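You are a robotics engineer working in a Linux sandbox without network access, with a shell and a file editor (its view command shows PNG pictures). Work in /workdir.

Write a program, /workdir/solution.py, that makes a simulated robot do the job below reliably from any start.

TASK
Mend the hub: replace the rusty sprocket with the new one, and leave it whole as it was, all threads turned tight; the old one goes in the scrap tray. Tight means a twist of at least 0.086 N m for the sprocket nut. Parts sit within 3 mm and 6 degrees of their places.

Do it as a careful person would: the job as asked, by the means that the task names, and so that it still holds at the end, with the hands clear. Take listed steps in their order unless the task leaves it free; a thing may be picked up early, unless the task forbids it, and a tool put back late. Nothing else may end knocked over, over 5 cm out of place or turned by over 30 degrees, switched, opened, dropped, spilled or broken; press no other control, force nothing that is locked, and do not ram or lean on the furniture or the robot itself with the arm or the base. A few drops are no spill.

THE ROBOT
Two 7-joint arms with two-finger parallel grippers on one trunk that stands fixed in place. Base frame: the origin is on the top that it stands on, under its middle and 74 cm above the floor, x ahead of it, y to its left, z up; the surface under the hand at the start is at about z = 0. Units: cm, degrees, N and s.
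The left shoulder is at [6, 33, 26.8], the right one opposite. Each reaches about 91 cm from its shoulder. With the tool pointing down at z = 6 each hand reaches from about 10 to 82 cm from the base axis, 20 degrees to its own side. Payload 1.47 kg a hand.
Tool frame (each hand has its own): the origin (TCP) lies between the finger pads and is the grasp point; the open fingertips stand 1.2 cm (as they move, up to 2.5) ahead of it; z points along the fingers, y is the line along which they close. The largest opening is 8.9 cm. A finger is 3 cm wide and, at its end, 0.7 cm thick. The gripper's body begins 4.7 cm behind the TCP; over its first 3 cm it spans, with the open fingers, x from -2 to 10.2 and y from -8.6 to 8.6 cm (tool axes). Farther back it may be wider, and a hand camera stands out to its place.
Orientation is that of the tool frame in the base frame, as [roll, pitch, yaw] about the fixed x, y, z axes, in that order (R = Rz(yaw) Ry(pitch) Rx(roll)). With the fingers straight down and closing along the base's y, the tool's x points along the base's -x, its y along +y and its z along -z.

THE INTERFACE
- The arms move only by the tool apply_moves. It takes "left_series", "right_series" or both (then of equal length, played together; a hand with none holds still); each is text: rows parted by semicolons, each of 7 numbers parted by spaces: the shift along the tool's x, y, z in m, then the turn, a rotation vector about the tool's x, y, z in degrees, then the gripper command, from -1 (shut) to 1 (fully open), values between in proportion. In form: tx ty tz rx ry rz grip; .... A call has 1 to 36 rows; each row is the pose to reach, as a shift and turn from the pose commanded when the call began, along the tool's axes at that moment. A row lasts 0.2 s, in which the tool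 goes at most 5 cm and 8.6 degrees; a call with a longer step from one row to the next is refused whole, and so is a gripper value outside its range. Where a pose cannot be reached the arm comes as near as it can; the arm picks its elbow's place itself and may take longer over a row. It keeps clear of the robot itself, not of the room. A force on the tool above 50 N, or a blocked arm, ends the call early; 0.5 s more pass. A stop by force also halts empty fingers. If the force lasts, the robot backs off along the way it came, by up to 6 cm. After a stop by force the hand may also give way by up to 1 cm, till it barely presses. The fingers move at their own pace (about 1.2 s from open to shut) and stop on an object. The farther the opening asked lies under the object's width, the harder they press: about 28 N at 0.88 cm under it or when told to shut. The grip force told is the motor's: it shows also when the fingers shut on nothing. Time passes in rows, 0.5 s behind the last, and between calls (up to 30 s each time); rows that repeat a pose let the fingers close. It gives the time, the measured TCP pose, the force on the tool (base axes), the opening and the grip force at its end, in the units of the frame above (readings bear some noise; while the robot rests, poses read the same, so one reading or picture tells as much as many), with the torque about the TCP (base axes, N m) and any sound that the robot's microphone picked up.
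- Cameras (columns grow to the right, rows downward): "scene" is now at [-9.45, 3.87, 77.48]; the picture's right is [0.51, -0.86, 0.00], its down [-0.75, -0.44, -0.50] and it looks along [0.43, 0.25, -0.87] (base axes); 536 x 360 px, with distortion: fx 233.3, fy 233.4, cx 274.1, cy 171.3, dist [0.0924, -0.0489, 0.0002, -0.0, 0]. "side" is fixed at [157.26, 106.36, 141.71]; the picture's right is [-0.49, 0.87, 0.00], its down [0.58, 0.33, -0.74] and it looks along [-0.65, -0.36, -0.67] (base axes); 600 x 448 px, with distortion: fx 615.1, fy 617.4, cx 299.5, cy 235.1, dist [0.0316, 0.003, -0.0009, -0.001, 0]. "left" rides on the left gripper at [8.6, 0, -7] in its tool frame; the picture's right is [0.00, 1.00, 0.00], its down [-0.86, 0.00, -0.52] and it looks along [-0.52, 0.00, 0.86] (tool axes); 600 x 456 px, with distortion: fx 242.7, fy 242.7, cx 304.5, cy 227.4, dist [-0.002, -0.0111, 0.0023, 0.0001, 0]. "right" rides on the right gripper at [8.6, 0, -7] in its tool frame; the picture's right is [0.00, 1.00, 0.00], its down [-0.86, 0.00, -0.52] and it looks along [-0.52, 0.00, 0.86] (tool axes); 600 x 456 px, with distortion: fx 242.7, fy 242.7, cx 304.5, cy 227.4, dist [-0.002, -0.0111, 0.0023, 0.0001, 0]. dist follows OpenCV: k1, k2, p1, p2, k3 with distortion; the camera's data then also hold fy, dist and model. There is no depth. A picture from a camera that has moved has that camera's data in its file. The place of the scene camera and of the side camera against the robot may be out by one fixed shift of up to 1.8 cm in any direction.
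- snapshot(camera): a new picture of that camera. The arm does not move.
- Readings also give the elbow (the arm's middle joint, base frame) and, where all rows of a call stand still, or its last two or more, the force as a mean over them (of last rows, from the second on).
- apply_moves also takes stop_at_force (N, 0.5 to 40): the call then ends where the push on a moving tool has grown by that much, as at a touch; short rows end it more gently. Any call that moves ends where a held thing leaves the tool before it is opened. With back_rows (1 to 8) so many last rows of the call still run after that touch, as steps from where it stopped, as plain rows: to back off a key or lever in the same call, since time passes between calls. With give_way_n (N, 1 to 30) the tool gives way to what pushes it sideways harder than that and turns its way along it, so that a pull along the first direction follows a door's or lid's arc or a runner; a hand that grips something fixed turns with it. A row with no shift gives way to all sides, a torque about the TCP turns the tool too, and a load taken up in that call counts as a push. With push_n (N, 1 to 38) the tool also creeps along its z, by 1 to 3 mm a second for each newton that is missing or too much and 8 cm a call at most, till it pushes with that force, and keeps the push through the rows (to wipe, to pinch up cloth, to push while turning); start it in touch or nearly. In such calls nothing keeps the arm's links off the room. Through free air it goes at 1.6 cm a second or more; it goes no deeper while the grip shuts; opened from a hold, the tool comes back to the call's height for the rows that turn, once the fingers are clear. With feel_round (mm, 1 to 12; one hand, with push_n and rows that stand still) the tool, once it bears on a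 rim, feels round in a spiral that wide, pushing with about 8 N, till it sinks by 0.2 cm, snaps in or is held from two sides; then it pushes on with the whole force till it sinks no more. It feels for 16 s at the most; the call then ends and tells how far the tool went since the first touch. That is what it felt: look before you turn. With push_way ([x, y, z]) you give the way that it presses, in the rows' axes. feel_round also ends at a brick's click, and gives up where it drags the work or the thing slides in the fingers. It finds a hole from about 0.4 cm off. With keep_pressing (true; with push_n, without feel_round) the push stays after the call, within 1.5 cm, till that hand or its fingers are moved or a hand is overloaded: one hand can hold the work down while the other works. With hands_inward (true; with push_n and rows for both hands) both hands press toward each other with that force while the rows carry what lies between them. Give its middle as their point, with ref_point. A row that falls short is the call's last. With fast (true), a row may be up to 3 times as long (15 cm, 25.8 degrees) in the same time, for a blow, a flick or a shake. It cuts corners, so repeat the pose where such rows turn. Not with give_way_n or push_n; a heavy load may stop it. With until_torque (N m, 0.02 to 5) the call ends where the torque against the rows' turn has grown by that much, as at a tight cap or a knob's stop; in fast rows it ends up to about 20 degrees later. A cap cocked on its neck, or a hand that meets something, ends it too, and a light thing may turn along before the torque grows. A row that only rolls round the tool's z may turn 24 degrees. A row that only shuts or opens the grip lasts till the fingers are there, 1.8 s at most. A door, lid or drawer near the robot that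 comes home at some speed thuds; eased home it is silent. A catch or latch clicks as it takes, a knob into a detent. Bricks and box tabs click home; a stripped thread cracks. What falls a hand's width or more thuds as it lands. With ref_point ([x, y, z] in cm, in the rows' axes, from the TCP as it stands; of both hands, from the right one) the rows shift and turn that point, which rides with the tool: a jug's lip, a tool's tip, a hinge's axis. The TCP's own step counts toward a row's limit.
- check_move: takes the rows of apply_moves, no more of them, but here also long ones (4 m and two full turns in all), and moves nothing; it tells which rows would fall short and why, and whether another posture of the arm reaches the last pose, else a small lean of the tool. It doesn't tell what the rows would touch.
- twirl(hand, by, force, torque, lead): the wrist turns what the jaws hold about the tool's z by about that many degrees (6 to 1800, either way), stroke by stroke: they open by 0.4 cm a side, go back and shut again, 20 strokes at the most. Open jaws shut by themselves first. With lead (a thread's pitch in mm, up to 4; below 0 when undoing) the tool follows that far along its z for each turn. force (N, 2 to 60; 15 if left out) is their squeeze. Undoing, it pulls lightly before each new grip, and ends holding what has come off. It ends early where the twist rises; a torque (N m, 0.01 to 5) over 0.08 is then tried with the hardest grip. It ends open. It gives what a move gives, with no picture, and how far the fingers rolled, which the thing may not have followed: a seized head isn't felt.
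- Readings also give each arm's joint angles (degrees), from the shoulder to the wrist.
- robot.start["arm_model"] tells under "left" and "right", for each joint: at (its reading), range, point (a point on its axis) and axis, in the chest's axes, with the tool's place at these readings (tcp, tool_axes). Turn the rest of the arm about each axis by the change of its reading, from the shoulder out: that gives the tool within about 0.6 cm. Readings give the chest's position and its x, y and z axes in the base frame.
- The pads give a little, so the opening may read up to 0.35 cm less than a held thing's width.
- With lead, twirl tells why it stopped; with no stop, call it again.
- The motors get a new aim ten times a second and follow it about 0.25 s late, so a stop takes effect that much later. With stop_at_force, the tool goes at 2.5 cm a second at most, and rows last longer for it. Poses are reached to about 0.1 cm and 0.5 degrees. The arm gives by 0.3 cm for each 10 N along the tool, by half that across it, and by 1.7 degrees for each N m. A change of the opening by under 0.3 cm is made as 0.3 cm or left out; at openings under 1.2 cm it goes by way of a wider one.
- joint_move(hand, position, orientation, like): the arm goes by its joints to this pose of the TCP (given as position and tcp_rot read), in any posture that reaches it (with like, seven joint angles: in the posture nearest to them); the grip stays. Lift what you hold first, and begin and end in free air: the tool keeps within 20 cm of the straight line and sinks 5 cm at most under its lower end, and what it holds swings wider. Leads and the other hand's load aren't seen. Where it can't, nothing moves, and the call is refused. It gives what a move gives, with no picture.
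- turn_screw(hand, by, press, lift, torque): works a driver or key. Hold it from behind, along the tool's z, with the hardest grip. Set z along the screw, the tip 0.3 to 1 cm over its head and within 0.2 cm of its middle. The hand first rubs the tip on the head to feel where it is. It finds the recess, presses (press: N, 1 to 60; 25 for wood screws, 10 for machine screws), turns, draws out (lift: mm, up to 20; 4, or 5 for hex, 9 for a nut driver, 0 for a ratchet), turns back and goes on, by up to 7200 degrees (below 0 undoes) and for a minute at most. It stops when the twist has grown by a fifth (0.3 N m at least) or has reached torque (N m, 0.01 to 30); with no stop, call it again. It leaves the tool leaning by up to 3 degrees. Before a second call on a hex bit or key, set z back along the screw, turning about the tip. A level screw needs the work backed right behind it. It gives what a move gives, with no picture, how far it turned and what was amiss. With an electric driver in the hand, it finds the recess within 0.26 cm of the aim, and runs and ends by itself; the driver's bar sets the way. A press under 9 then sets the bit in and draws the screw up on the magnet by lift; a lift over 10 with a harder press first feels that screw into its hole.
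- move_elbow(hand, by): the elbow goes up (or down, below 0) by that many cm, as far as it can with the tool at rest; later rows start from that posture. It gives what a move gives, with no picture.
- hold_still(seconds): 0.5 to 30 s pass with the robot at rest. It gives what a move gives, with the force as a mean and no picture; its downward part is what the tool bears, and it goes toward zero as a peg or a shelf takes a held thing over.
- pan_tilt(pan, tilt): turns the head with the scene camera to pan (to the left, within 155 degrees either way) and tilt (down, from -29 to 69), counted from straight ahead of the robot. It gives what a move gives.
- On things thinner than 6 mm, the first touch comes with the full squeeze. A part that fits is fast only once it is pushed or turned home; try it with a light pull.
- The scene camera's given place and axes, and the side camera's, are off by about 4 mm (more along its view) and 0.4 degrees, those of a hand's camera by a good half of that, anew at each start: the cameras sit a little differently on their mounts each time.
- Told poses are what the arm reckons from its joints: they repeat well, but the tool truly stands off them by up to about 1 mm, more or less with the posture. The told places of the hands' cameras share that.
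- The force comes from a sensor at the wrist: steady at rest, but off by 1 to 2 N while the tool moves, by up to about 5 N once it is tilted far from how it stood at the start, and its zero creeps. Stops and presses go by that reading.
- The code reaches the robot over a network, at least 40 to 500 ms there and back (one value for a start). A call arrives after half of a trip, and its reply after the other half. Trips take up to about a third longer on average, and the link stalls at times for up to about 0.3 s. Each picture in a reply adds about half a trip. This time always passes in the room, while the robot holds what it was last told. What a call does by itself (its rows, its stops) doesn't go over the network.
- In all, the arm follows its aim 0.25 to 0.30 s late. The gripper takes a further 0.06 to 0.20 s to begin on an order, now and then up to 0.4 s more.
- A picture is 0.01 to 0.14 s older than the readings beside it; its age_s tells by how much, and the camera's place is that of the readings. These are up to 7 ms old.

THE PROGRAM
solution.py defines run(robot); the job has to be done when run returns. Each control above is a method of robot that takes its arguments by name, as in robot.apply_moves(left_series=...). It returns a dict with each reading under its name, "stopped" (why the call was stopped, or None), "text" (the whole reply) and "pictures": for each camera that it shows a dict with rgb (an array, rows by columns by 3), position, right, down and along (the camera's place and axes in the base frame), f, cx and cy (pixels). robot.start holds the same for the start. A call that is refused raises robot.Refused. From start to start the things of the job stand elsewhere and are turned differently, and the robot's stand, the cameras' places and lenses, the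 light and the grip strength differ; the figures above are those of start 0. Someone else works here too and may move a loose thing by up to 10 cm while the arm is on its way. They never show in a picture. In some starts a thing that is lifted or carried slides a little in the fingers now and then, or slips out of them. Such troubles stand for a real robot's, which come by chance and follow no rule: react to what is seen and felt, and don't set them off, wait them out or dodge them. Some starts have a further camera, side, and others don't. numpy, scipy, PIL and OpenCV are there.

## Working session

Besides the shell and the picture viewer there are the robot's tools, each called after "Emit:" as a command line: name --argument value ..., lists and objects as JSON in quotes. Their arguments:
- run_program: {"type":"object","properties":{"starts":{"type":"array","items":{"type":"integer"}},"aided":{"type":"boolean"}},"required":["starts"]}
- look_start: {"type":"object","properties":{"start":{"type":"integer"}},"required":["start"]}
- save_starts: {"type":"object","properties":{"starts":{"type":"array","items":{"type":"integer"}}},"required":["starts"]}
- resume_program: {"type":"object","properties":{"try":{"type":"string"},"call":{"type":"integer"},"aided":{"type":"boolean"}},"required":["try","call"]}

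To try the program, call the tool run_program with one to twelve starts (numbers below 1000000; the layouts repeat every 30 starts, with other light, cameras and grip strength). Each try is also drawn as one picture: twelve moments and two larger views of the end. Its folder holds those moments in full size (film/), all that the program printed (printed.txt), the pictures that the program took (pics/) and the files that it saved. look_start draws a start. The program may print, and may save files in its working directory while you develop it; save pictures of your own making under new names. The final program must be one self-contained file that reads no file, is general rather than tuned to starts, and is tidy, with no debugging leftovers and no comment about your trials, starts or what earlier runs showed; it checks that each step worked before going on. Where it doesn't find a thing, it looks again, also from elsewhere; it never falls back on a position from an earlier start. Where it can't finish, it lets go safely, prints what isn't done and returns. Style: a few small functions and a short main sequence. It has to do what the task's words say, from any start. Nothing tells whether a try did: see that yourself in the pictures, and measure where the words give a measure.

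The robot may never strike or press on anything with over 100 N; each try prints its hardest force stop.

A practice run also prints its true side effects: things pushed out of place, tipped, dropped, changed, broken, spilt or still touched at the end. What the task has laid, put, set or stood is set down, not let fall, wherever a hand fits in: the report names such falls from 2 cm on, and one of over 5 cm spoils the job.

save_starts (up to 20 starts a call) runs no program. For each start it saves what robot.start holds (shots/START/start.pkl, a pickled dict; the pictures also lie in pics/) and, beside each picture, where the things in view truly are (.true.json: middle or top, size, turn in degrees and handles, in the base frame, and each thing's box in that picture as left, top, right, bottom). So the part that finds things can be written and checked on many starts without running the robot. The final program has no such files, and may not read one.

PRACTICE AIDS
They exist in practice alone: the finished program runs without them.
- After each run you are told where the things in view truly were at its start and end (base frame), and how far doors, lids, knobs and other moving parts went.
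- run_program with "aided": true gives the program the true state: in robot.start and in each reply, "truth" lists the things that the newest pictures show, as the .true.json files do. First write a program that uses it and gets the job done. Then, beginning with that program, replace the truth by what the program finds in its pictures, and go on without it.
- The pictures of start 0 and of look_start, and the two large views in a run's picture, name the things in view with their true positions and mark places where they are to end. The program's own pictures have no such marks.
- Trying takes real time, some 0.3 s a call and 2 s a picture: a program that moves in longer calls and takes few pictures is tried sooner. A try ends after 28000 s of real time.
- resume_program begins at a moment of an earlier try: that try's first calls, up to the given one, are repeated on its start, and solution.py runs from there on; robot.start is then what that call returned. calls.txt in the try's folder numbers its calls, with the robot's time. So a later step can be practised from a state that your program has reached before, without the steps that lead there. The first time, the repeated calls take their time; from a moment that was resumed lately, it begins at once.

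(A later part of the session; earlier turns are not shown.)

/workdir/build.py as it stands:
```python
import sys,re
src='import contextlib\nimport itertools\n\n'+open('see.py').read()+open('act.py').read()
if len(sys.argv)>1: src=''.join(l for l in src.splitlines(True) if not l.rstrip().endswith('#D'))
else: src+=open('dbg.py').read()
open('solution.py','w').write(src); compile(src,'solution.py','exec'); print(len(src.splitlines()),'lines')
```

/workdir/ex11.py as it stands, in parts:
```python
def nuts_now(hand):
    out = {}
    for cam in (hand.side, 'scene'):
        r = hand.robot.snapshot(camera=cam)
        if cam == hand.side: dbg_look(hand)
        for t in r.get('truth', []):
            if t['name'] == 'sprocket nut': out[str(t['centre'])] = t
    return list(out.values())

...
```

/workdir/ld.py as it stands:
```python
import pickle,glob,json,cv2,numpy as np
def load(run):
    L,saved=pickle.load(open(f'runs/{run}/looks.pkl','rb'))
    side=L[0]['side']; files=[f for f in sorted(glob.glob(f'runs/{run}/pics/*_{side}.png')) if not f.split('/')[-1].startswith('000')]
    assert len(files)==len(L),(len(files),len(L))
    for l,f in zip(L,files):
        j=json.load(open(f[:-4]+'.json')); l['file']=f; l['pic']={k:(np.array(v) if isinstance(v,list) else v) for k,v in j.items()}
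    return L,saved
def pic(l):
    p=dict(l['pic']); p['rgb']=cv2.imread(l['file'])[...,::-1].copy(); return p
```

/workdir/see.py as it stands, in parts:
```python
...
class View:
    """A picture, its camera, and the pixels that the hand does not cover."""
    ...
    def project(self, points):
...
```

```bash
cd /workdir && for s in 0 2 5 6 22 27 11 13; do echo == $s; grep "DROP\|RESULT\|SETBACK\|ANYWHERE\|STOP\| nut [0-9]" runs/017_start$s/log.txt | python -c "
import sys,re
out='';any_=[]
for l in sys.stdin:
    l=re.sub(r'^ *\d+ c\d+ ','',l.strip())
    if l.startswith('DROP'): out=re.sub(r'(\d\.\d)\d',r'\1',l[5:]);na=0
    elif l.startswith('RESULT'): print(out[:230],l[7:12]);out=''
    elif l.startswith('ANYWHERE'):
        na+=1
        if na<3: out+=' A'+re.sub(r'(\d\.\d)\d(?=[ \]])',r'\1',l[13:])+l[8:13]
    elif l.startswith('nut'): out+=' n'+l[4:8]
    elif l.startswith('STOP'): out+=' STOP'+''.join(re.findall(r'limit at (\d+)',l))
    else: out+=' S:'+l[8:22]
"; done
```

```text
== 0
([47.8 37.5 0.7] 105 17.5 7.5) stud 13.2 STOP50 S:the arm has me STOP55 S:the arm has me False
([29.4 26.3 10.0] 0 6.6 6.1) stud 2.4 A [22.1 13.1 2.4] 0.94 n0.92 S:the fingers do A [22.1 13.1 2.4] 0.91 n0.92 S:the fingers do False
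([29.2 18.3 0.5] 180 14.6 12.3) stud 10.1 n1.00 S:the part is no n1.00 S:the part is no False
([28.7 7.9 0.5] 0 25.0 2.3) stud 20.5 n0.99 True 
([39.5 22.7 0.5] 0 13.3 8.9) stud 10.3 n0.99 True 
([34.6 35.7 9.3] 0 4.7 2.5) stud 3.0 A [34.6 35.7 9.8] 0.94 n0.99 S:the fingers do A [34.6 35.7 9.8] 0.93 n0.99 S:the fingers do False
== 2
([36.4 -45 0.5] 0 13.4 5.9) stud 9.5 n0.98 True 
([48.3 -61.3 0.7] 105 33.4 22.2) stud 29.7 A [44.6 -36.1 2.6] 0.71 n1.00 S:the fingers do A [44.6 -36.0 2.4] 0.73 n1.00 S:the fingers do False
([32.1 -40.1 10.0] 0 7.4 6.9) stud 3.1 n0.41 S:no nut stands  n0.39 S:no nut stands  False
([31.9 -28.9 10.2] 105 4.0 1.6) stud 1.2 A [41.9 -32.8 5.4] 0.68 n0.67 S:no nut stands  A [42.0 -32.9 5.4] 0.70 n0.64 S:no nut stands  False
([28 -37.4 9.7] 38 5.3 10.4) stud 2.7 A [28.1 -37.1 10.0] 0.65 n0.56 S:no nut stands  A [28.1 -37.1 10.0] 0.63 n0.61 S:no nut stands  False
== 5
([18 10.5 9.5] 105 4.5 7.3) stud 2.8 A [15.6 13.8 11.6] 0.56 n0.56 S:no nut stands  A [15.5 14.3 11.6] 0.58 n0.56 S:no nut stands  False
([23.5 15.6 9.5] 105 4.9 4.9) stud 3.0 A [8.8 28.1 1.2] 0.64 n0.68 S:no nut stands  A [13.7 17.1 4.6] 0.62 STOP70 S:the arm has me False
([50.5 18.3 0.7] 106 32.0 29.5) stud 28.7 A [14.8 8.7 7.6] 0.69 STOP50 S:the arm has me A [14.8 8.7 7.6] 0.69 n0.57 S:no nut stands  False
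([16.5 16.9 10.2] 12 2.8 2.3) stud 1.6 A [17.2 15.3 11.0] 0.60 n0.76 True 
([24.7 17 10.0] 0 6.4 3.5) stud 3.1 A [24.7 17.0 10.4] 0.85 n0.99 S:the fingers do A [24.7 17.0 10.6] 0.89 n0.98 True 
([36.5 9.4 0.7] 106 18.7 2.8) stud 14.9 n0.59 S:no nut stands  n0.61 S:no nut stands  False
== 6
([29.3 -18 0.5] 0 12.1 2.1) stud 8.4 n0.99 True 
([35.9 -27.5 9.7] 41 5.4 9.7) stud 3.7 A [39.4 -25.3 5.4] 0.64 STOP69 S:the arm has me A [39.3 -24.8 4.8] 0.65 STOP10 S:the arm has me False
([35.8 -18.3 10.0] 0 6.8 2.5) stud 4.2 A [43.6 -17.0 7.0] 0.63 STOP59 S:the arm has me A [43.4 -17.0 7.2] 0.62 n0.49 S:no nut stands  False
([32.9 -16 0.5] 0 10.4 5.9) stud 7.7 n0.98 STOP53 S:the arm has me n0.97 S:the fingers do False
([29.5 -20.4 0.5] 0 10.9 2.0) stud 6.8 A [29.6 -20.5 1.0] 0.92 n0.99 S:the fingers do A [29.6 -20.5 1.0] 0.88 n0.98 S:the fingers do False
== 22
([43 39.3 0.5] 0 15.7 8.0) stud 11.4 n1.00 True 
([42.9 45.5 0.5] 0 21.8 7.8) stud 17.4 n0.99 True 
([63.9 30.4 0.7] 105 24.8 14.7) stud 20.5 A [58.1 39.6 2.4] 0.71 n0.56 S:no nut stands  A [58.3 39.7 2.2] 0.70 n0.58 S:no nut stands  False
([43.4 26.4 9.5] 106 4.3 8.9) stud 2.7 n0.46 S:no nut stands  STOP S:the arm has me False
([44.3 28.4 10.0] 0 6.3 2.4) stud 4.4 A [44.3 28.5 10.4] 0.94 n0.99 S:the fingers do A [44.3 28.5 10.4] 0.91 n0.99 S:the fingers do False
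([46.9 43.8 0.5] 0 21.1 2.9) stud 16.9 n0.99 True 
([44 27 9.4] 93 5.1 5.3) stud 3.1 n0.69 S:no nut stands  n0.69 S:no nut stands  False
== 27
([33.1 27.8 8.9] 98 5.5 3.3) stud 2.3 A [24.8 22.6 1.6] 0.57 n0.65 S:no nut stands  A [28.9 35.7 11.6] 0.56 n0.58 S:no nut stands  False
== 11
([45.5 35 0.5] 0 14.7 2.0) stud 10.3 n1.00 True 
([47.8 33.5 0.5] 0 16.9 6.4) stud 12.4 n1.00 True 
([44.6 37.8 0.5] 180 14.5 5.2) stud 10.4 n1.00 S:the part is no n0.99 S:the part is no False
None stud None n0.99 True 
None stud None n0.99 S:the part is no n0.99 S:the part is no False
([41 39.4 0.5] 0 12.0 5.8) stud 8.6 n0.99 True 
([59.2 41.7 0.7] 105 29.6 20.3) stud 25.4 A [35.3 34.2 6.0] 0.64 STOP54 S:the arm has me A [30.9 32.8 10.0] 0.60 n0.58 S:no nut stands  False
([50.9 39.8 0.7] 105 21.1 3.9) stud 17.0 n0.44 S:no nut stands  n0.42 S:no nut stands  False
== 13
([34.5 28.9 9.4] 90 5.3 10.2) stud 3.7 A [14.5 22.9 2.2] 0.67 n0.47 S:no nut stands  A [14.6 23.1 2.4] 0.68 n0.48 S:no nut stands  False
([27.1 29.2 9.3] 0 5.1 3.0) stud 3.6 A [22.2 18.1 2.4] 0.95 n1.00 S:the fingers do A [27.0 29.2 9.8] 0.95 n0.98 S:the fingers do False
([28.5 37.2 9.5] 105 4.9 2.7) stud 2.3 A [32.2 32.9 10.2] 0.59 n0.82 S:the part is no A [32.1 33.2 10.4] 0.63 n0.83 S:the part is no False
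([38 32.4 10.0] 180 7.1 0.8) stud 2.7 A [37.9 32.4 10.4] 0.95 n1.00 S:the part is no A [37.9 32.3 10.4] 0.96 n1.00 S:the part is no False
```

```bash
cd /workdir && cat > v4.py <<'E'
from ld import *
import see
tiles=[];cases=[]
for s in (0,2,5,6,22,11,13):
    L,_=load(f'017_start{s}'); seen=set()
    for l in L:
        for t in l['truth']:
            c=np.array(t['centre']) if t['name']=='sprocket nut' else None
            if c is None or t['tilt']<30 or np.linalg.norm(c-l['tcp'])>(7 if c[2]<2 else 9): continue
            key=tuple(c.round(0))
            if key in seen: continue
            seen.add(key); v=see.View(pic(l),l['err']); u=v.project(c[None])[0].astype(int)
            im=cv2.copyMakeBorder(cv2.imread(l['file']),60,60,60,60,cv2.BORDER_CONSTANT)[u[1]+20:u[1]+100,u[0]+20:u[0]+100]
            b=cv2.copyMakeBorder((v.bench*255).astype(np.uint8),60,60,60,60,cv2.BORDER_CONSTANT)[u[1]+20:u[1]+100,u[0]+20:u[0]+100]
            if im.shape[:2]!=(80,80): continue
            im=cv2.resize(im,None,fx=2.5,fy=2.5,interpolation=cv2.INTER_CUBIC); cv2.putText(im,f"{s} {t['tilt']} z{c[2]}",(2,14),0,0.5,(0,255,255))
            tiles.append(np.vstack([im,cv2.resize(b,None,fx=2.5,fy=2.5)[...,None].repeat(3,2)[40:160]])); print(s,l['n'],t)  if len(tiles)<2 else 0
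tiles=(tiles+[tiles[0]*0]*16)[:14]
cv2.imwrite('pics/m.png',np.vstack([np.hstack(tiles[:7]),np.hstack(tiles[7:])]))
E
python v4.py; grep -A14 "DROP (\[44.30" runs/017_start22/log.txt | grep -v straighten | cut -c1-190
```

```text
0 229 {'name': 'sprocket nut', 'centre': [29.2, 18.3, 0.5], 'size': [1.7, 1.7, 1.0], 'yaw': 22.0, 'tilt': 180, 'foot_top_z': [0.0, 1.0]}
459 c239 DROP ([44.30 28.40 10.00] 0 6.34 2.44) stud 4.43
476 c250 ANYWHERE 0.94 [44.35 28.54 10.40]
 483 c254 nut 0.99 [44.20 28.54 10.40] 7.74
   486 c256 settle [-0.03 -0.02 0.01]
   488 c257 settle [-0.04 -0.01 -0.05]
   490 c258 settle [-0.02 -0.01 -0.02]
   491 c259 stopped stopped in row 4 (left hand): the force on the tool changed by as much as w [44.20 28.55 12.86] [-2 -8 9 143 2 44 -17.00]
491 c259 SETBACK the fingers do not go round a loose nut [44.20 28.55 12.86]
509 c271 ANYWHERE 0.91 [44.35 28.54 10.40]
 516 c275 nut 0.99 [44.20 28.54 10.40] 7.27
   519 c277 settle [-0.01 -0.04 0.02]
   521 c278 settle [-0.05 0.05 0.03]
```

View /workdir/pics/m.png

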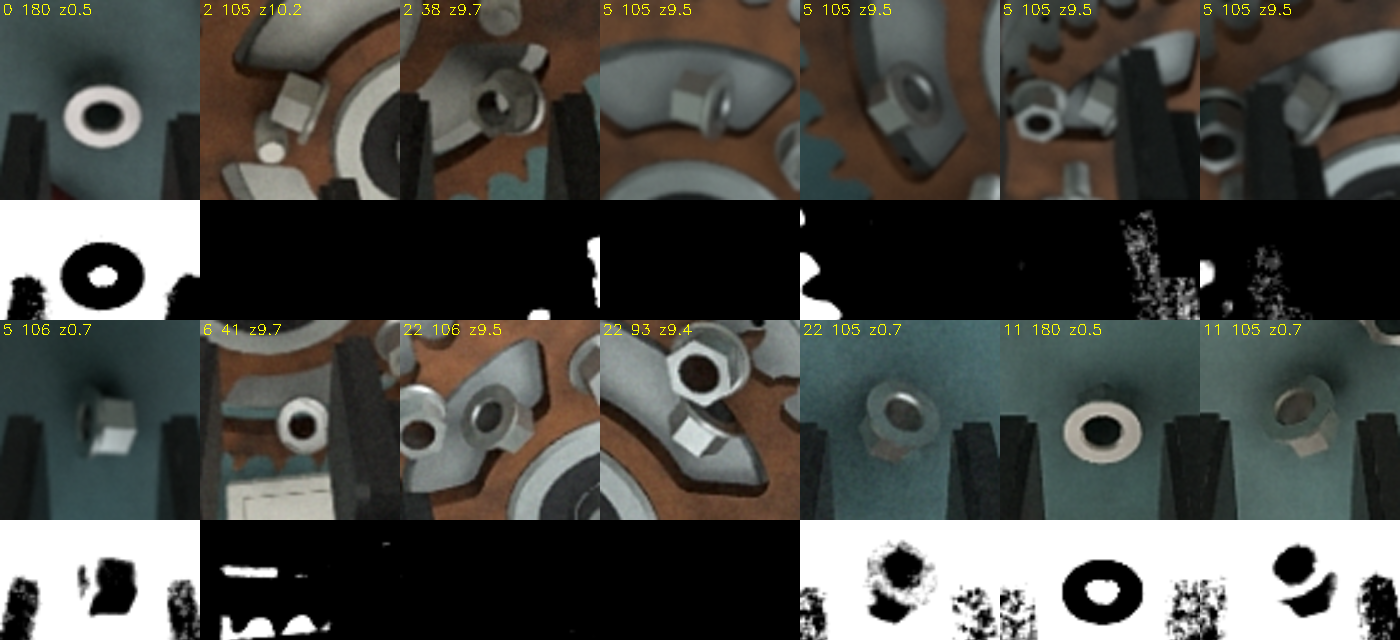

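```bash
cd /workdir && ls && wc -l see.py act.py dbg.py build.py && cat see.py
```

```text
act.py
act_v1.py
an1.py
base.py
build.py
dbg.py
ed.py
ex1.py
ex10.py
ex11.py
ex2.py
ex3.py
ex4.py
ex5.py
ex6.py
ex7.py
ex8.py
ex9.py
k1.py
lay.py
ld.py
map1.py
mont.py
p1.py
pics
runs
see.py
see_v1.py
shots
solution.py
start0
t1.py
t2.py
t3.py
t4.py
t5.py
t6.py
t7.py
t8.py
v1.py
v2.py
v3.py
v4.py
vis.py
  267 see.py
  663 act.py
   55 dbg.py
    5 build.py
  990 total
import cv2
import numpy as np
from scipy.optimize import least_squares
from scipy.spatial.transform import Rotation

UP = np.array([0.0, 0.0, 1.0])
PLATE, BORE, WINDOW_IN, WINDOW_OUT, SPOKE, STUD_CIRCLE, HOLE = 0.7, 2.93, 3.66, 5.99, 1.28, 4.5, 0.45
HUB_TOP, REST_TOP, TRAY_FLOOR, TRAY_RIM, TRAY_HALF = 9.5, 2.3, 0.4, 3.5, 10.5
STUD_TOP, THREAD_START, PITCH, NUT_HEIGHT, FLATS = 10.7, 10.3, 0.125, 1.0, 1.27


def turn(vector):
    return Rotation.from_rotvec(vector, degrees=True).as_matrix()


def spin(yaw):
    return turn(yaw * UP)


def heading(angle):
    a = np.radians(angle)
    return np.stack([np.cos(a), np.sin(a), 0 * a], -1)


def bearing(vector):
    return np.degrees(np.arctan2(vector[1], vector[0]))


def tilt_of(axes):
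    return np.degrees(np.arccos(min(1.0, abs(axes[2, 2]))))


def wrap(angle, period=360):
    return (angle + period / 2) % period - period / 2


def at(place, z):
    return np.array([place[0], place[1], z], float)


def apart(a, b):
    return np.hypot(a[0] - b[0], a[1] - b[1])


def lean_of(axes):
    """The turn about the level axes that tips the vertical to the z of these axes."""
    return np.cross(UP, axes[:, 2])[:2] / np.sinc(tilt_of(axes) / 180) * 180 / np.pi


def best_of(results):
    return max(results, key=lambda result: result[0])


def tip_length(gap):
    """How far the fingertips stand ahead of the TCP."""
    return np.sqrt(5.5 ** 2 - (gap / 2 - 0.9) ** 2) - 3.0


def ramp(value, low, high):
    return np.clip((value - low) / (high - low), 0, 1)


def sample(image, uv):
    uv = np.clip(uv, -9, 2000).astype(np.float32)
    return cv2.remap(image, uv[..., 0], uv[..., 1], cv2.INTER_LINEAR)


def lattice(half, scale):
    steps = np.arange(-round(half * scale), round(half * scale) + 1) / scale
    return np.stack([*np.meshgrid(steps, steps), np.zeros((len(steps),) * 2)], -1)


class View:
    """A picture, its camera, and the pixels that the hand does not cover."""

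    def __init__(self, picture, mount_error=np.zeros(6)):
        self.picture = picture
        self.rgb = cv2.GaussianBlur(picture['rgb'].astype(np.float32), (0, 0), 0.5)
        red, green, blue = np.moveaxis(self.rgb, -1, 0)
        self.light, self.warm = red + green + blue + 20, red - blue
        tint = (green - red) / self.light
        teal = tint > 0.4 * np.percentile(tint, 92)
        self.bench = ramp(tint / np.median(tint[teal]), 0.35, 0.65)
        self.dark = ramp(self.light / np.median(self.light[teal]), 1.1, 0.9) * ramp(self.warm / self.light, 0.17, 0.12)
        self.shade = np.log(self.rgb.min(-1) + 10)
        self.clear = np.ones_like(red)
        self.mount(mount_error)

    def mount(self, error):
        axes = np.array([self.picture[key] for key in ('right', 'down', 'along')]).T
        self.place = self.picture['position'] + axes @ error[:3]
        self.axes = axes @ turn(error[3:])

    def project(self, points):
        lens = self.picture
        k1, k2, p1, p2, k3 = lens['dist']
        local = (points - self.place) @ self.axes
        x, y = np.moveaxis(local[..., :2] / np.maximum(local[..., 2:], 1e-3), -1, 0)
        r2 = np.minimum(x * x + y * y, 2.5)
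        gain = 1 + r2 * (k1 + r2 * (k2 + r2 * k3))
        return np.stack([lens['cx'] + lens['f'] * (x * gain + 2 * p1 * x * y + p2 * (r2 + 2 * x * x)),
                         lens['cy'] + lens['fy'] * (y * gain + 2 * p2 * x * y + p1 * (r2 + 2 * y * y))], -1)

    def cover(self, points):
        cv2.fillConvexPoly(self.clear, cv2.convexHull(self.project(points).astype(np.int32)), 0)

    def cover_gripper(self, place, axes, gap):
        tip = tip_length(gap)
        finger = [(gap / 2 - 0.1, tip - 0.3), (gap / 2 + 0.9, tip - 0.3)]
        knuckle = [(gap / 2 - 0.1, tip - 4.3), (gap / 2 + 1.8, tip - 4.3)]
        root = [(1 + gap / 4, -4.7), (5.5 + 0.35 * gap, -4.7)]
        for side in (-1, 1):
            for part in (finger + knuckle, knuckle + root):
                self.cover(place + np.array([(x, side * y, z) for y, z in part for x in (-1.6, 1.6)]) @ axes.T)
        self.cover(place + np.array([(x, y, -4.5) for x in (-1.5, 6) for y in (-9, 9)]) @ axes.T)

    def metal(self, rusty):
        """How well each pixel's colour fits the rusty sprocket, or else the gold one."""
        redness = (self.rgb[..., 0] - self.rgb[..., 1]) / np.maximum(self.warm, 1)
        hue = ramp(abs(redness - 0.68), 0.3, 0.2) if rusty else ramp(redness, 0.45, 0.35)
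        return hue * ramp(self.warm / self.light, 0.05, 0.2)

    def contrast(self, image, points, patterns, support, least_seen=0.6):
        """At each point, the image's mean on the best fitting pattern less its mean beside it, and that pattern."""
        def total(values, kernel):
            return cv2.filter2D(values, -1, kernel.astype(np.float32), borderType=cv2.BORDER_CONSTANT)

        def mean(kernel):
            count = total(seen, kernel)
            return np.where(count > least_seen * kernel.sum(), total(values, kernel) / (count + 1e-3), np.nan)

        uv = self.project(points)
        seen = (sample(self.clear, uv) > 0.99).astype(np.float32)
        values = sample(image, uv) * seen
        scores = np.nan_to_num([mean(pattern * support) - mean((1 - pattern) * support) for pattern in patterns])
        return scores.max(0), scores.argmax(0)


def peak(points, yaws, score, which):
    best = np.unravel_index(np.argmax(score), score.shape)
    return score[best], points[best], yaws[which[best]]


def sprocket_pattern(points):
    r = np.linalg.norm(points, axis=-1)
    from_spoke = abs(abs(points[..., 0]) - abs(points[..., 1])) / np.sqrt(2)
    window = np.minimum(np.minimum(r - WINDOW_IN, WINDOW_OUT - r), from_spoke - SPOKE)
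    return ramp(np.minimum(np.minimum(r - BORE, 7.2 - r), -window), -0.15, 0.15)


def spot_sprocket(view, rusty, near, half, lean=(0, 0)):
    """The likeliest sprocket of this kind whose top lies in the plane through `near`: score, place and axes."""
    plane = turn([*lean, 0])
    points, local, yaws = near + lattice(half + 8, 3) @ plane.T, lattice(8, 3), np.arange(0, 90, 6)
    patterns = [sprocket_pattern(local @ spin(yaw)) for yaw in yaws]
    disc = np.linalg.norm(local, axis=-1) < 8
    score, place, yaw = peak(points, yaws, *view.contrast(view.metal(rusty), points, patterns, disc, 0.4))
    return score, place, plane @ spin(yaw)


def spot_tray(view, near, half, least_seen=0.7):
    """The likeliest dark square of the tray's size with bench around it: score, place and yaw."""
    points, local, yaws = at(near, 2.5) + lattice(half + 14, 2), lattice(17, 2), np.arange(0, 90, 5)
    squares = [ramp(abs(local @ spin(yaw)).max(-1), TRAY_HALF + 0.5, TRAY_HALF) for yaw in yaws]
    image = (view.dark * (1 - view.bench) - view.bench) / 2
    return peak(points, yaws, *view.contrast(image, points, squares, np.linalg.norm(local, axis=-1) < 16, least_seen))


def rim_scores(view, points, scale):
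    """How much each point of a level lattice looks like the dark hole in a nut's light top."""
    plan = sample(view.shade, view.project(points))

    def beside(offset):
        return np.roll(plan, np.round(-offset[1::-1] * scale).astype(int), (0, 1))

    score = np.mean([np.tanh(2.5 * (beside(0.5 * way) - beside(0.3 * way))) for way in heading(np.arange(0, 360, 15))], 0)
    return cv2.GaussianBlur(score, (0, 0), scale / 25) * np.pad(np.ones(np.subtract(score.shape, scale)), scale // 2)


def spot_nut_face(view, near, half):
    """An upright nut's top, as high as `near`: score, place and the bearing of a flat."""
    points, angles = near + lattice(half + 0.5, 40), np.arange(0, 360, 5)
    score = rim_scores(view, points, 40)
    best = np.unravel_index(np.argmax(score), score.shape)
    outline = sample(view.shade, view.project(points[best] + 0.64 * heading(angles))[None])[0]
    return score[best], points[best], bearing(outline @ heading(6 * angles)) / 6 + 30


def spot_nut_anywhere(views, near, half, known):
    """The likeliest upright nut at any height that two of the views agree on, other than the known: score and place."""
    plan, results = at(near, 0) + lattice(half, 10), []
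    fresh = np.all([apart(plan.T, place).T > 1 for place in known], 0)
    for z in np.arange(NUT_HEIGHT, STUD_TOP + NUT_HEIGHT, 0.2):
        points = plan + z * UP
        scores = [rim_scores(view, points, 10) * sample(view.clear, view.project(points)) for view in views]
        score = np.sort(scores, 0)[-2] * fresh
        results.append((score.max(), points.reshape(-1, 3)[score.argmax()]))
    return best_of(results)


def spot_specks(view, near, half):
    """Nut-sized things that lie on the bare bench."""
    points, r = at(near, 0.5) + lattice(half + 2, 5), np.linalg.norm(lattice(2.2, 5), axis=-1)
    score = view.contrast(1 - view.bench, points, [1.0 * (r < 0.9)], (r < 0.9) | (abs(r - 1.8) < 0.4), 0.8)[0]
    around = sample(view.bench, view.project(points))
    around = cv2.filter2D(around, -1, np.float32(abs(r - 1.8) < 0.4) / np.sum(abs(r - 1.8) < 0.4))
    best = (score == cv2.dilate(score, np.ones((13, 13)))) & (score > 0.2) & (around > 0.7)
    return list(points[best])


def sprocket_edges(holes):
    """Points on the top edges of the bore, the windows and the stud holes, and their normals out of the metal."""
    parts = [(BORE * heading(np.arange(0, 360, 6)), -heading(np.arange(0, 360, 6)))]
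    for middle in range(0, 360, 90):
        inner, outer = heading(middle + np.linspace(-16, 16, 9)), heading(middle + np.linspace(-24, 24, 17))
        parts += [(WINDOW_IN * inner, inner), (WINDOW_OUT * outer, -outer)]
        if holes:
            around = heading(np.arange(0, 360, 24))
            parts.append((STUD_CIRCLE * heading(middle + 45) + HOLE * around, -around))
        for side in (-45, 45):
            normal = np.tile(heading(middle - side), (8, 1))
            parts.append((np.outer(np.linspace(3.9, 5.1, 8), heading(middle + side)) + SPOKE * normal, normal))
    return [np.vstack(column) for column in zip(*parts)]


def find_edges(view, rusty, points, normals, up, reach):
    """Where the warm colour falls off near each edge point: pixel, direction across the edge, and whether found."""
    uv = view.project(points)
    across = (view.project(points + 0.01 * np.cross(up, normals)) - uv)[:, ::-1] * [1, -1]
    across /= -np.linalg.norm(across, axis=1, keepdims=True)
    steps = np.arange(-reach, reach + 0.1, 0.25)
    line, lag = uv[:, None] + steps[:, None] * across[:, None], 0.7 * across[:, None]
    drop = (sample(view.rgb, line - lag) - sample(view.rgb, line + lag)) @ [1, 0, -1 if rusty else -0.6]
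    best = np.argmax(drop * np.exp(-0.5 * (steps / reach) ** 2), 1)[:, None]
    height = np.take_along_axis(drop, best, 1)
    weight = np.maximum(drop - 0.7 * height, 0) * (abs(steps - steps[best]) < 1.6)
    found = (height[:, 0] > 5) & (sample(view.clear, uv[None])[0] > 0.99)
    return uv + (weight @ steps / (weight.sum(1) + 1e-9))[:, None] * across, across, found


def fit_sprocket(views, rusty, place, axes, calibrate=False):
    """Fits the sprocket's top face to the views: share of its edges matched, place, axes and the camera's mount error."""
    points, normals = sprocket_edges(holes=not calibrate)
    spread = np.array([1, 1, 0.02 if calibrate else 1, *[0.1 if calibrate else 8] * 2, 8, 0.5] + calibrate * ([0.4] * 3 + [0.5] * 3))

    def pose(x):
        for view in views * calibrate:
            view.mount(x[7:])
        return place + x[:3], turn(x[3:6]) @ axes

    def misses(x):
        centre, frame = pose(x)
        return np.hstack([((view.project(centre + points @ frame.T) - uv) * across).sum(1)[found] - x[6]
                          for view, (uv, across, found) in zip(views, edges)])

    def cost(x, scale):
        miss = misses(x) / scale
        return np.hstack([scale * np.sign(miss) * np.sqrt(np.log1p(miss ** 2)), x / spread])

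    x = np.zeros(len(spread))
    for reach in (8, 8, 6, 4, 3, 2.5, 2.5):
        centre, frame = pose(x)
        edges = [find_edges(view, rusty, centre + points @ frame.T, normals @ frame.T, frame[:, 2], reach) for view in views]
        x = least_squares(cost, x, x_scale=np.minimum(spread, 1), args=(reach / 6,), ftol=1e-4, max_nfev=15).x
    centre, frame = pose(x)
    in_sight = sum(sample(view.clear, view.project(centre + points @ frame.T)[None]).sum() for view in views)
    return np.sum(abs(misses(x)) < 0.8) / max(in_sight, len(views) * len(points) / 2), centre, frame, x[7:]
```

```bash
cd /workdir && sed -n 1,330p act.py
```

```text
FLIP = np.diag([-1.0, 1.0, -1.0])
OPEN, ROUND_SPROCKET, ROUND_NUT, SHUT = 8.88, 8.3, 2.3, 0.0
TRAVEL, LOOKOUT, SURVEY = 16.0, 18.5, 35.0
OVER_SPROCKET, OVER_NUT = 1.1, 2.8
STROKE, TIGHT = 240, 0.086
STIFFNESS = 70.0  # N for each cm that the tool is pushed aside
FINGERS = np.array([(x, y, 0) for x in (-1.5, -0.5, 0.5, 1.5) for y in (-1.5, 1.5)])
BODY = np.array([(10.5, 3, 0), (10.5, -3, 0), (5, 7, 0), (5, -7, 0), (-2.5, 7, 0), (-2.5, -7, 0), (-3, 0, 0)])


class Setback(Exception):
    """A step that went wrong."""


class Slip(Setback):
    """The held thing has left the fingers."""


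def insist(step, *arguments, tries=6):
    """Does a step that begins by taking stock, again if it goes wrong."""
    for _ in range(tries - 1):
        try:
            return step(*arguments)
        except Setback as setback:
            print(f'Once more, as {setback}.')
            dbg_setback(step, setback)  #D
    return step(*arguments)


def tool_axes(pose):
    return turn([pose[4], pose[5], 0]) @ spin(pose[3]) @ FLIP


class Hand:
    """One arm. Its poses are [x, y, z, yaw, lean about x, lean about y, opening], with the yaw unwrapped."""

    def __init__(self, robot, side):
        self.robot, self.side, self.reading = robot, side, robot.start
        self.shoulder = np.array([6.0, 33.0 if side == 'left' else -33.0, 0.0])
        self.mount_error = np.zeros(6)
        self.aim = np.array([*self.place, self.easy_yaw(self.place, bearing(-self.axes[:, 0])), 0, 0, OPEN])
        self.whereabouts = None

    def read(self, name):
        return np.array(self.reading[f'{self.side}_{name}'], float)

    @property
    def place(self):
        return self.read('position')

    @property
    def axes(self):
        return Rotation.from_euler('xyz', self.read('tcp_rot'), degrees=True).as_matrix()

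    @property
    def yaw(self):
        return bearing(-(turn([*-self.aim[4:6], 0]) @ self.axes)[:, 0])

    @property
    def gap(self):
        return float(self.read('finger_gap'))

    @property
    def holding(self):
        return self.aim[6] == SHUT and self.gap > 0.9

    def easy_yaw(self, place, yaw=None, period=360):
        """The yaw at mid-travel of the wrist, or the nearest to it that equals `yaw` up to whole periods."""
        middle = bearing(place - self.shoulder) - 180
        return middle if yaw is None else middle + wrap(yaw - middle, period)

    def series(self, poses):
        origin, axes = self.aim[:3], tool_axes(self.aim)
        rows = [[*(pose[:3] - origin) @ axes / 100,
                 *Rotation.from_matrix(axes.T @ tool_axes(pose)).as_rotvec(degrees=True),
                 2 * pose[6] / OPEN - 1] for pose in poses]
        return {f'{self.side}_series': '; '.join(' '.join(f'{value:.5f}' for value in row) for row in rows)}

    def reaches(self, *poses):
        return 'short' not in self.robot.check_move(**self.series(poses))['text']

    def play(self, poses, **stops):
        """Runs through the poses in one call; tells whether one of the stops asked for has ended it."""
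        held, start, end = self.holding, self.aim, poses[-1].copy()
        self.reading = self.robot.apply_moves(**self.series(poses), **stops)
        stopped = self.reading['stopped']
        if stopped:
            way = np.vstack([np.linspace(*pair, 30) for pair in zip([start] + poses, poses)])
            end[:6] = way[np.argmin(np.linalg.norm(way[:, :3] - self.place, axis=1) + abs(wrap(way[:, 3] - self.yaw)) / 10), :6]
        dbg_play(self, end, stops)  #D
        self.aim = end
        if np.linalg.norm(self.place - end[:3]) > 0.6:
            end[:3] = self.place
        if abs(wrap(self.yaw - end[3])) > 3:
            end[3] += wrap(self.yaw - end[3])
        if held:
            self.whereabouts = self.place
        if all(pose[6] == SHUT for pose in [start] + poses) and (not self.holding or 'left the tool' in str(stopped)):
            self.reading = self.robot.apply_moves(**self.series([end]))
            raise Slip('the held part has slipped out')
        if stopped and not stops:
            raise Setback('the arm has met something')
        return bool(stopped)

    def path(self, start, place=None, yaw=None, lean=None, step=3.0, roll=8.0):
        end = start.copy()
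        for part, value in ((slice(0, 3), place), (3, yaw), (slice(4, 6), lean)):
            end[part] = end[part] if value is None else value
        change = end - start
        count = max(np.linalg.norm(change[:3]) / step, np.linalg.norm(change[3:6]) / roll, 1)
        return list(np.linspace(start, end, int(np.ceil(count - 1e-6)) + 1)[1:])

    def move(self, place=None, yaw=None, lean=None, step=3.0, roll=8.0, **stops):
        """Goes in a straight line; tells whether one of the stops asked for has ended it."""
        poses = self.path(self.aim, place, yaw, lean, step, roll)
        poses.append(poses[-1])
        return any(self.play(poses[first:first + 20], **stops) for first in range(0, len(poses), 20))

    def travel(self, place, yaw=None, lean=(0, 0), height=TRAVEL):
        """Goes up, across above the hub's height in stages, and down."""
        yaw = self.easy_yaw(place) if yaw is None else yaw
        if apart(place, self.aim) > 3 or abs(yaw - self.aim[3]) > 35:
            height = max(height, place[2])
            if self.aim[2] < height - 0.7:
                self.move(at(self.aim, height))
            self.straighten()
            for stage in self.path(self.aim, at(place, height), yaw, lean, step=11, roll=85):
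                self.move(stage[:3], stage[3], stage[4:6])
                self.straighten()
        if np.linalg.norm(self.aim[:6] - [*place, yaw, *lean]) > 0.7:
            self.move(place, yaw, lean)

    def straighten(self):
        """Brings the elbow back over the line from the shoulder to the hand if it has swung out."""
        joints, mirror = self.read('joint angles'), np.sign(self.shoulder[1])
        if abs(joints[2]) < 12:
            return
        middle = self.easy_yaw(self.aim[:3])
        like = [-mirror * wrap(middle + 180), joints[1], 0, joints[3], 0, joints[5], mirror * (self.aim[3] - middle)]
        orientation = Rotation.from_matrix(tool_axes(self.aim)).as_euler('xyz', degrees=True)
        with contextlib.suppress(self.robot.Refused):
            self.reading = self.robot.joint_move(hand=self.side, position=self.aim[:3].tolist(), orientation=orientation.tolist(), like=like)
        log('straighten', joints.round(), self.read('joint angles').round(), self.place - self.aim[:3], self.reading['stopped'], level=3)  #D

    def feel(self, z, force=3.0, step=0.1):
        """Goes straight up or down to z; tells whether something held it back."""
        return self.move(at(self.aim, z), step=step, stop_at_force=force)

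    def ease(self, rise):
        """Moves the held sprocket up or down in small steps, yielding sideways; tells how far it got."""
        start = self.place[2]
        for _ in range(round(abs(rise) / 0.15)):
            force = self.read('contact_force')
            log('ease', self.place[2] - start, force, level=3)  #D
            if force[2] < -12 if rise > 0 else force[2] > -1.5:
                break
            aside = at(force, 0) / STIFFNESS * (np.hypot(*force[:2]) > 0.8)
            self.move(self.aim[:3] + 0.15 * np.sign(rise) * UP + np.clip(aside, -0.08, 0.08))
        return abs(self.place[2] - start)

    def grip(self, opening):
        self.play([np.append(self.aim[:6], opening)])

    def expect_gap(self, least, most, opening):
        """Opens again unless the shut fingers stand as far apart as the part is wide."""
        if not least < self.gap < most:
            log('gap', self.gap)  #D
            self.grip(opening)
            raise Setback('the part is not properly between the fingers')

    def regrip(self, place, yaw):
        """Lets go of the nut, rolls to this yaw and takes it again."""
        poses = [np.append(self.aim[:6], ROUND_NUT)]
        poses += self.path(poses[-1], yaw=yaw, roll=23.5)
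        poses += self.path(poses[-1], place)
        self.play(poses + [np.append(poses[-1][:6], SHUT)])

    def centred(self, place):
        """The place, shifted the way that a nut on its stud pushes the shut fingers."""
        closing = self.axes[:, 1]
        return place + closing * np.clip(0.6 * closing @ self.read('contact_force') / STIFFNESS, -0.05, 0.05)

    def arrive(self, place, yaw=None, lean=None):
        """Makes a small move by way of a point above, so that the joints do not stick."""
        poses = self.path(self.aim, place + 1.5 * UP, yaw, lean)
        poses += self.path(poses[-1], place, step=0.5)
        self.play(poses + poses[-1:])

    def settle(self, goal):
        """Brings the TCP right to the goal."""
        for gain in (1, 0.6, 0.5, 0.5):
            self.arrive(self.aim[:3] + gain * (goal - self.place))
            log('settle', goal - self.place, level=3)  #D
            if apart(goal, self.place) < 0.035 and abs(goal[2] - self.place[2]) < 0.12:
                break
        self.aim[:3] = self.place

    def look(self):
        view = View(self.robot.snapshot(camera=self.side)['pictures'][self.side], self.mount_error)
        view.cover_gripper(self.place, self.axes, self.gap)
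        dbg_look(self)  #D
        return view

    def twist(self):
        """The torque about the vertical, as a mean over a few readings at rest."""
        return np.mean([self.robot.hold_still(seconds=0.5)[f'{self.side}_moment'][2] for _ in range(4)])

    def park(self):
        outward = heading(bearing(self.aim[:3] - self.shoulder))
        self.move(at(self.aim, 45))
        self.move(at(self.shoulder + 24 * outward, 58))

    def withdraw(self):
        """Sets down whatever is still held, lets go and rises clear."""
        with contextlib.suppress(Setback):
            if self.holding:
                self.feel(1.5, force=5, step=0.3)
                self.grip(self.gap + 1)
        with contextlib.suppress(Setback):
            self.move(at(self.aim, SURVEY))


def head_views(robot):
    """Scene pictures with the head turned one way after another."""
    for pan in (0, 45, -45):
        robot.pan_tilt(pan=pan, tilt=58)
        yield View(robot.snapshot(camera='scene')['pictures']['scene'])


class Job:
    """The working hand and what is known about the bench."""

    def __init__(self, robot):
        self.robot, self.hand = robot, None

    def find_hub(self):
        """Finds the rusty sprocket, takes the hand on its side for the work and raises the other out of the way."""
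        views = (View(self.robot.start['pictures'][camera]) for camera in ('scene', 'left', 'right'))
        for view in itertools.chain(views, head_views(self.robot)):
            score, self.hub, _ = spot_sprocket(view, True, np.array([35.0, 0.0, HUB_TOP]), 50)
            if score > 0.35:
                self.hand, idle = (Hand(self.robot, side) for side in ('left', 'right')[::1 if self.hub[1] > 0 else -1])
                return idle.park()
        raise Setback('the hub is not in sight')

    def survey(self):
        """Looks round from above the hub for the tray, the new sprocket and room for the nuts."""
        hand, views = self.hand, []
        middle = hand.easy_yaw(self.hub)
        way = np.sign(hand.aim[3] - middle) or 1
        for roll in (135, 45, -45, -135):
            hand.travel(at(self.hub, SURVEY), middle + way * roll)
            views.append(hand.look())
        score, self.hub, axes = best_of(spot_sprocket(view, True, self.hub, 6) for view in views)
        if score < 0.35:
            raise Setback('the rusty sprocket is not seen on the hub')
        self.calibrate(axes, way)
        for view in views:
            view.mount(hand.mount_error)
        tray = best_of(spot_tray(view, self.hub, 45) for view in views)
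        new = best_of(spot_sprocket(view, False, at(self.hub, REST_TOP), 45) for view in views)
        log('tray', tray, T('scrap'), 'new', new[:2], T('new sprocket'))  #D
        if tray[0] < 0.6 or new[0] < 0.4:
            raise Setback('the scrap tray or the new sprocket is not in sight')
        self.tray, self.new = tray[1], new[1]
        self.map_bench(views)

    def calibrate(self, axes, way):
        """Finds the hub's exact place together with the camera's place on the hand, from views all round."""
        hand, views = self.hand, []
        for roll, aside, z in ((-135, 0, 23), (-135, 3, 15.5), (-45, -3, 15.5), (45, 3, 15.5), (135, -3, 15.5), (0, 0, 14.5)):
            yaw = hand.easy_yaw(self.hub) + way * roll
            hand.move(at(self.hub, z) + aside * heading(yaw + 90), yaw)
            views.append(hand.look())
        share, hub, axes, error = fit_sprocket(views, True, self.hub, axes, calibrate=True)
        log('hub', share, hub, bearing(axes[:, 0]), error, T('rusty'))  #D
        if share < 0.4:
            raise Setback('the hub cannot be measured')
        self.hub, self.hub_yaw, hand.mount_error = hub, bearing(axes[:, 0]), error
        self.studs = [hub + STUD_CIRCLE * heading(self.hub_yaw + angle) for angle in (45, 225, 135, 315)]

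    def map_bench(self, views):
        """Notes how far each place lies from anything tall, and picks four spots on the bare bench for the nuts."""
        def distance(place):
            return apart(points.T, place).T

        def clearance(mask):
            mask = cv2.medianBlur(np.uint8(mask), 3)
            return cv2.distanceTransform(mask, cv2.DIST_L2, 5) - cv2.distanceTransform(1 - mask, cv2.DIST_L2, 5)

        points = at(self.hub, 0) + lattice(55, 1)
        bare = np.max([sample(view.bench * view.clear, view.project(points)) for view in views], 0) > 0.5
        low = ((distance(self.tray) < 16) | (distance(self.new) < 12)) & (distance(self.hub) > 12)
        self.room, self.corner = clearance(bare | low), points[0, 0]
        score = (np.minimum(np.minimum(clearance(bare) + 5, self.room), 14) - distance(self.hub) / 5
                 - np.maximum(abs(distance(self.hand.shoulder) - 42) - 13, 0) / 2)
        self.spots, self.ignored = [], []
        for _ in range(4):
            self.spots.append(points.reshape(-1, 3)[score.argmax()])
            log('spot', self.spots[-1], clearance(bare).flat[score.argmax()], self.room.flat[score.argmax()], apart(self.spots[-1], self.hub), apart(self.spots[-1], self.hand.shoulder), level=1)  #D
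            score[distance(self.spots[-1]) < 5] = -np.inf
        dbg_save('map', (bare, low, self.spots, self.hub))  #D

    def roomy_yaws(self, place, yaw=0, period=30):
        """The yaws that equal this one up to whole periods; first those that leave the hand the most room."""
        def cost(yaw):
            if place[2] > HUB_TOP - 2:
                fingers = place + FINGERS @ spin(yaw).T
                room = 2 * min(apart(fingers.T, pin).min() for pin in [self.hub, *self.studs] if apart(pin, place) > 0.5)
            else:
                room = sample(self.room, (place + BODY @ (spin(yaw) @ FLIP).T - self.corner)[None, :, :2]).min()
            return abs(yaw - middle) / 100 - min(room, 3)

        middle = self.hand.easy_yaw(place)
        yaws = self.hand.easy_yaw(place, yaw, period) + period * np.arange(-5, 6)
        return sorted(yaws[abs(yaws - middle) < 140], key=cost)

    def reach_nut(self, stud, yaw):
        """Lowers the open fingers round a nut that sits on the sprocket; gives the place of the TCP."""
        hand = self.hand
        hand.travel(at(stud, TRAVEL), yaw)
        hand.grip(ROUND_NUT)
        hand.settle(at(stud, HUB_TOP + OVER_NUT + 1.2))
        if hand.feel(HUB_TOP + OVER_NUT, force=5, step=0.3):
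            raise Setback('the fingers do not go round a nut')
        return hand.aim[:3].copy()

    def take_flats(self, place, near_yaw):
```

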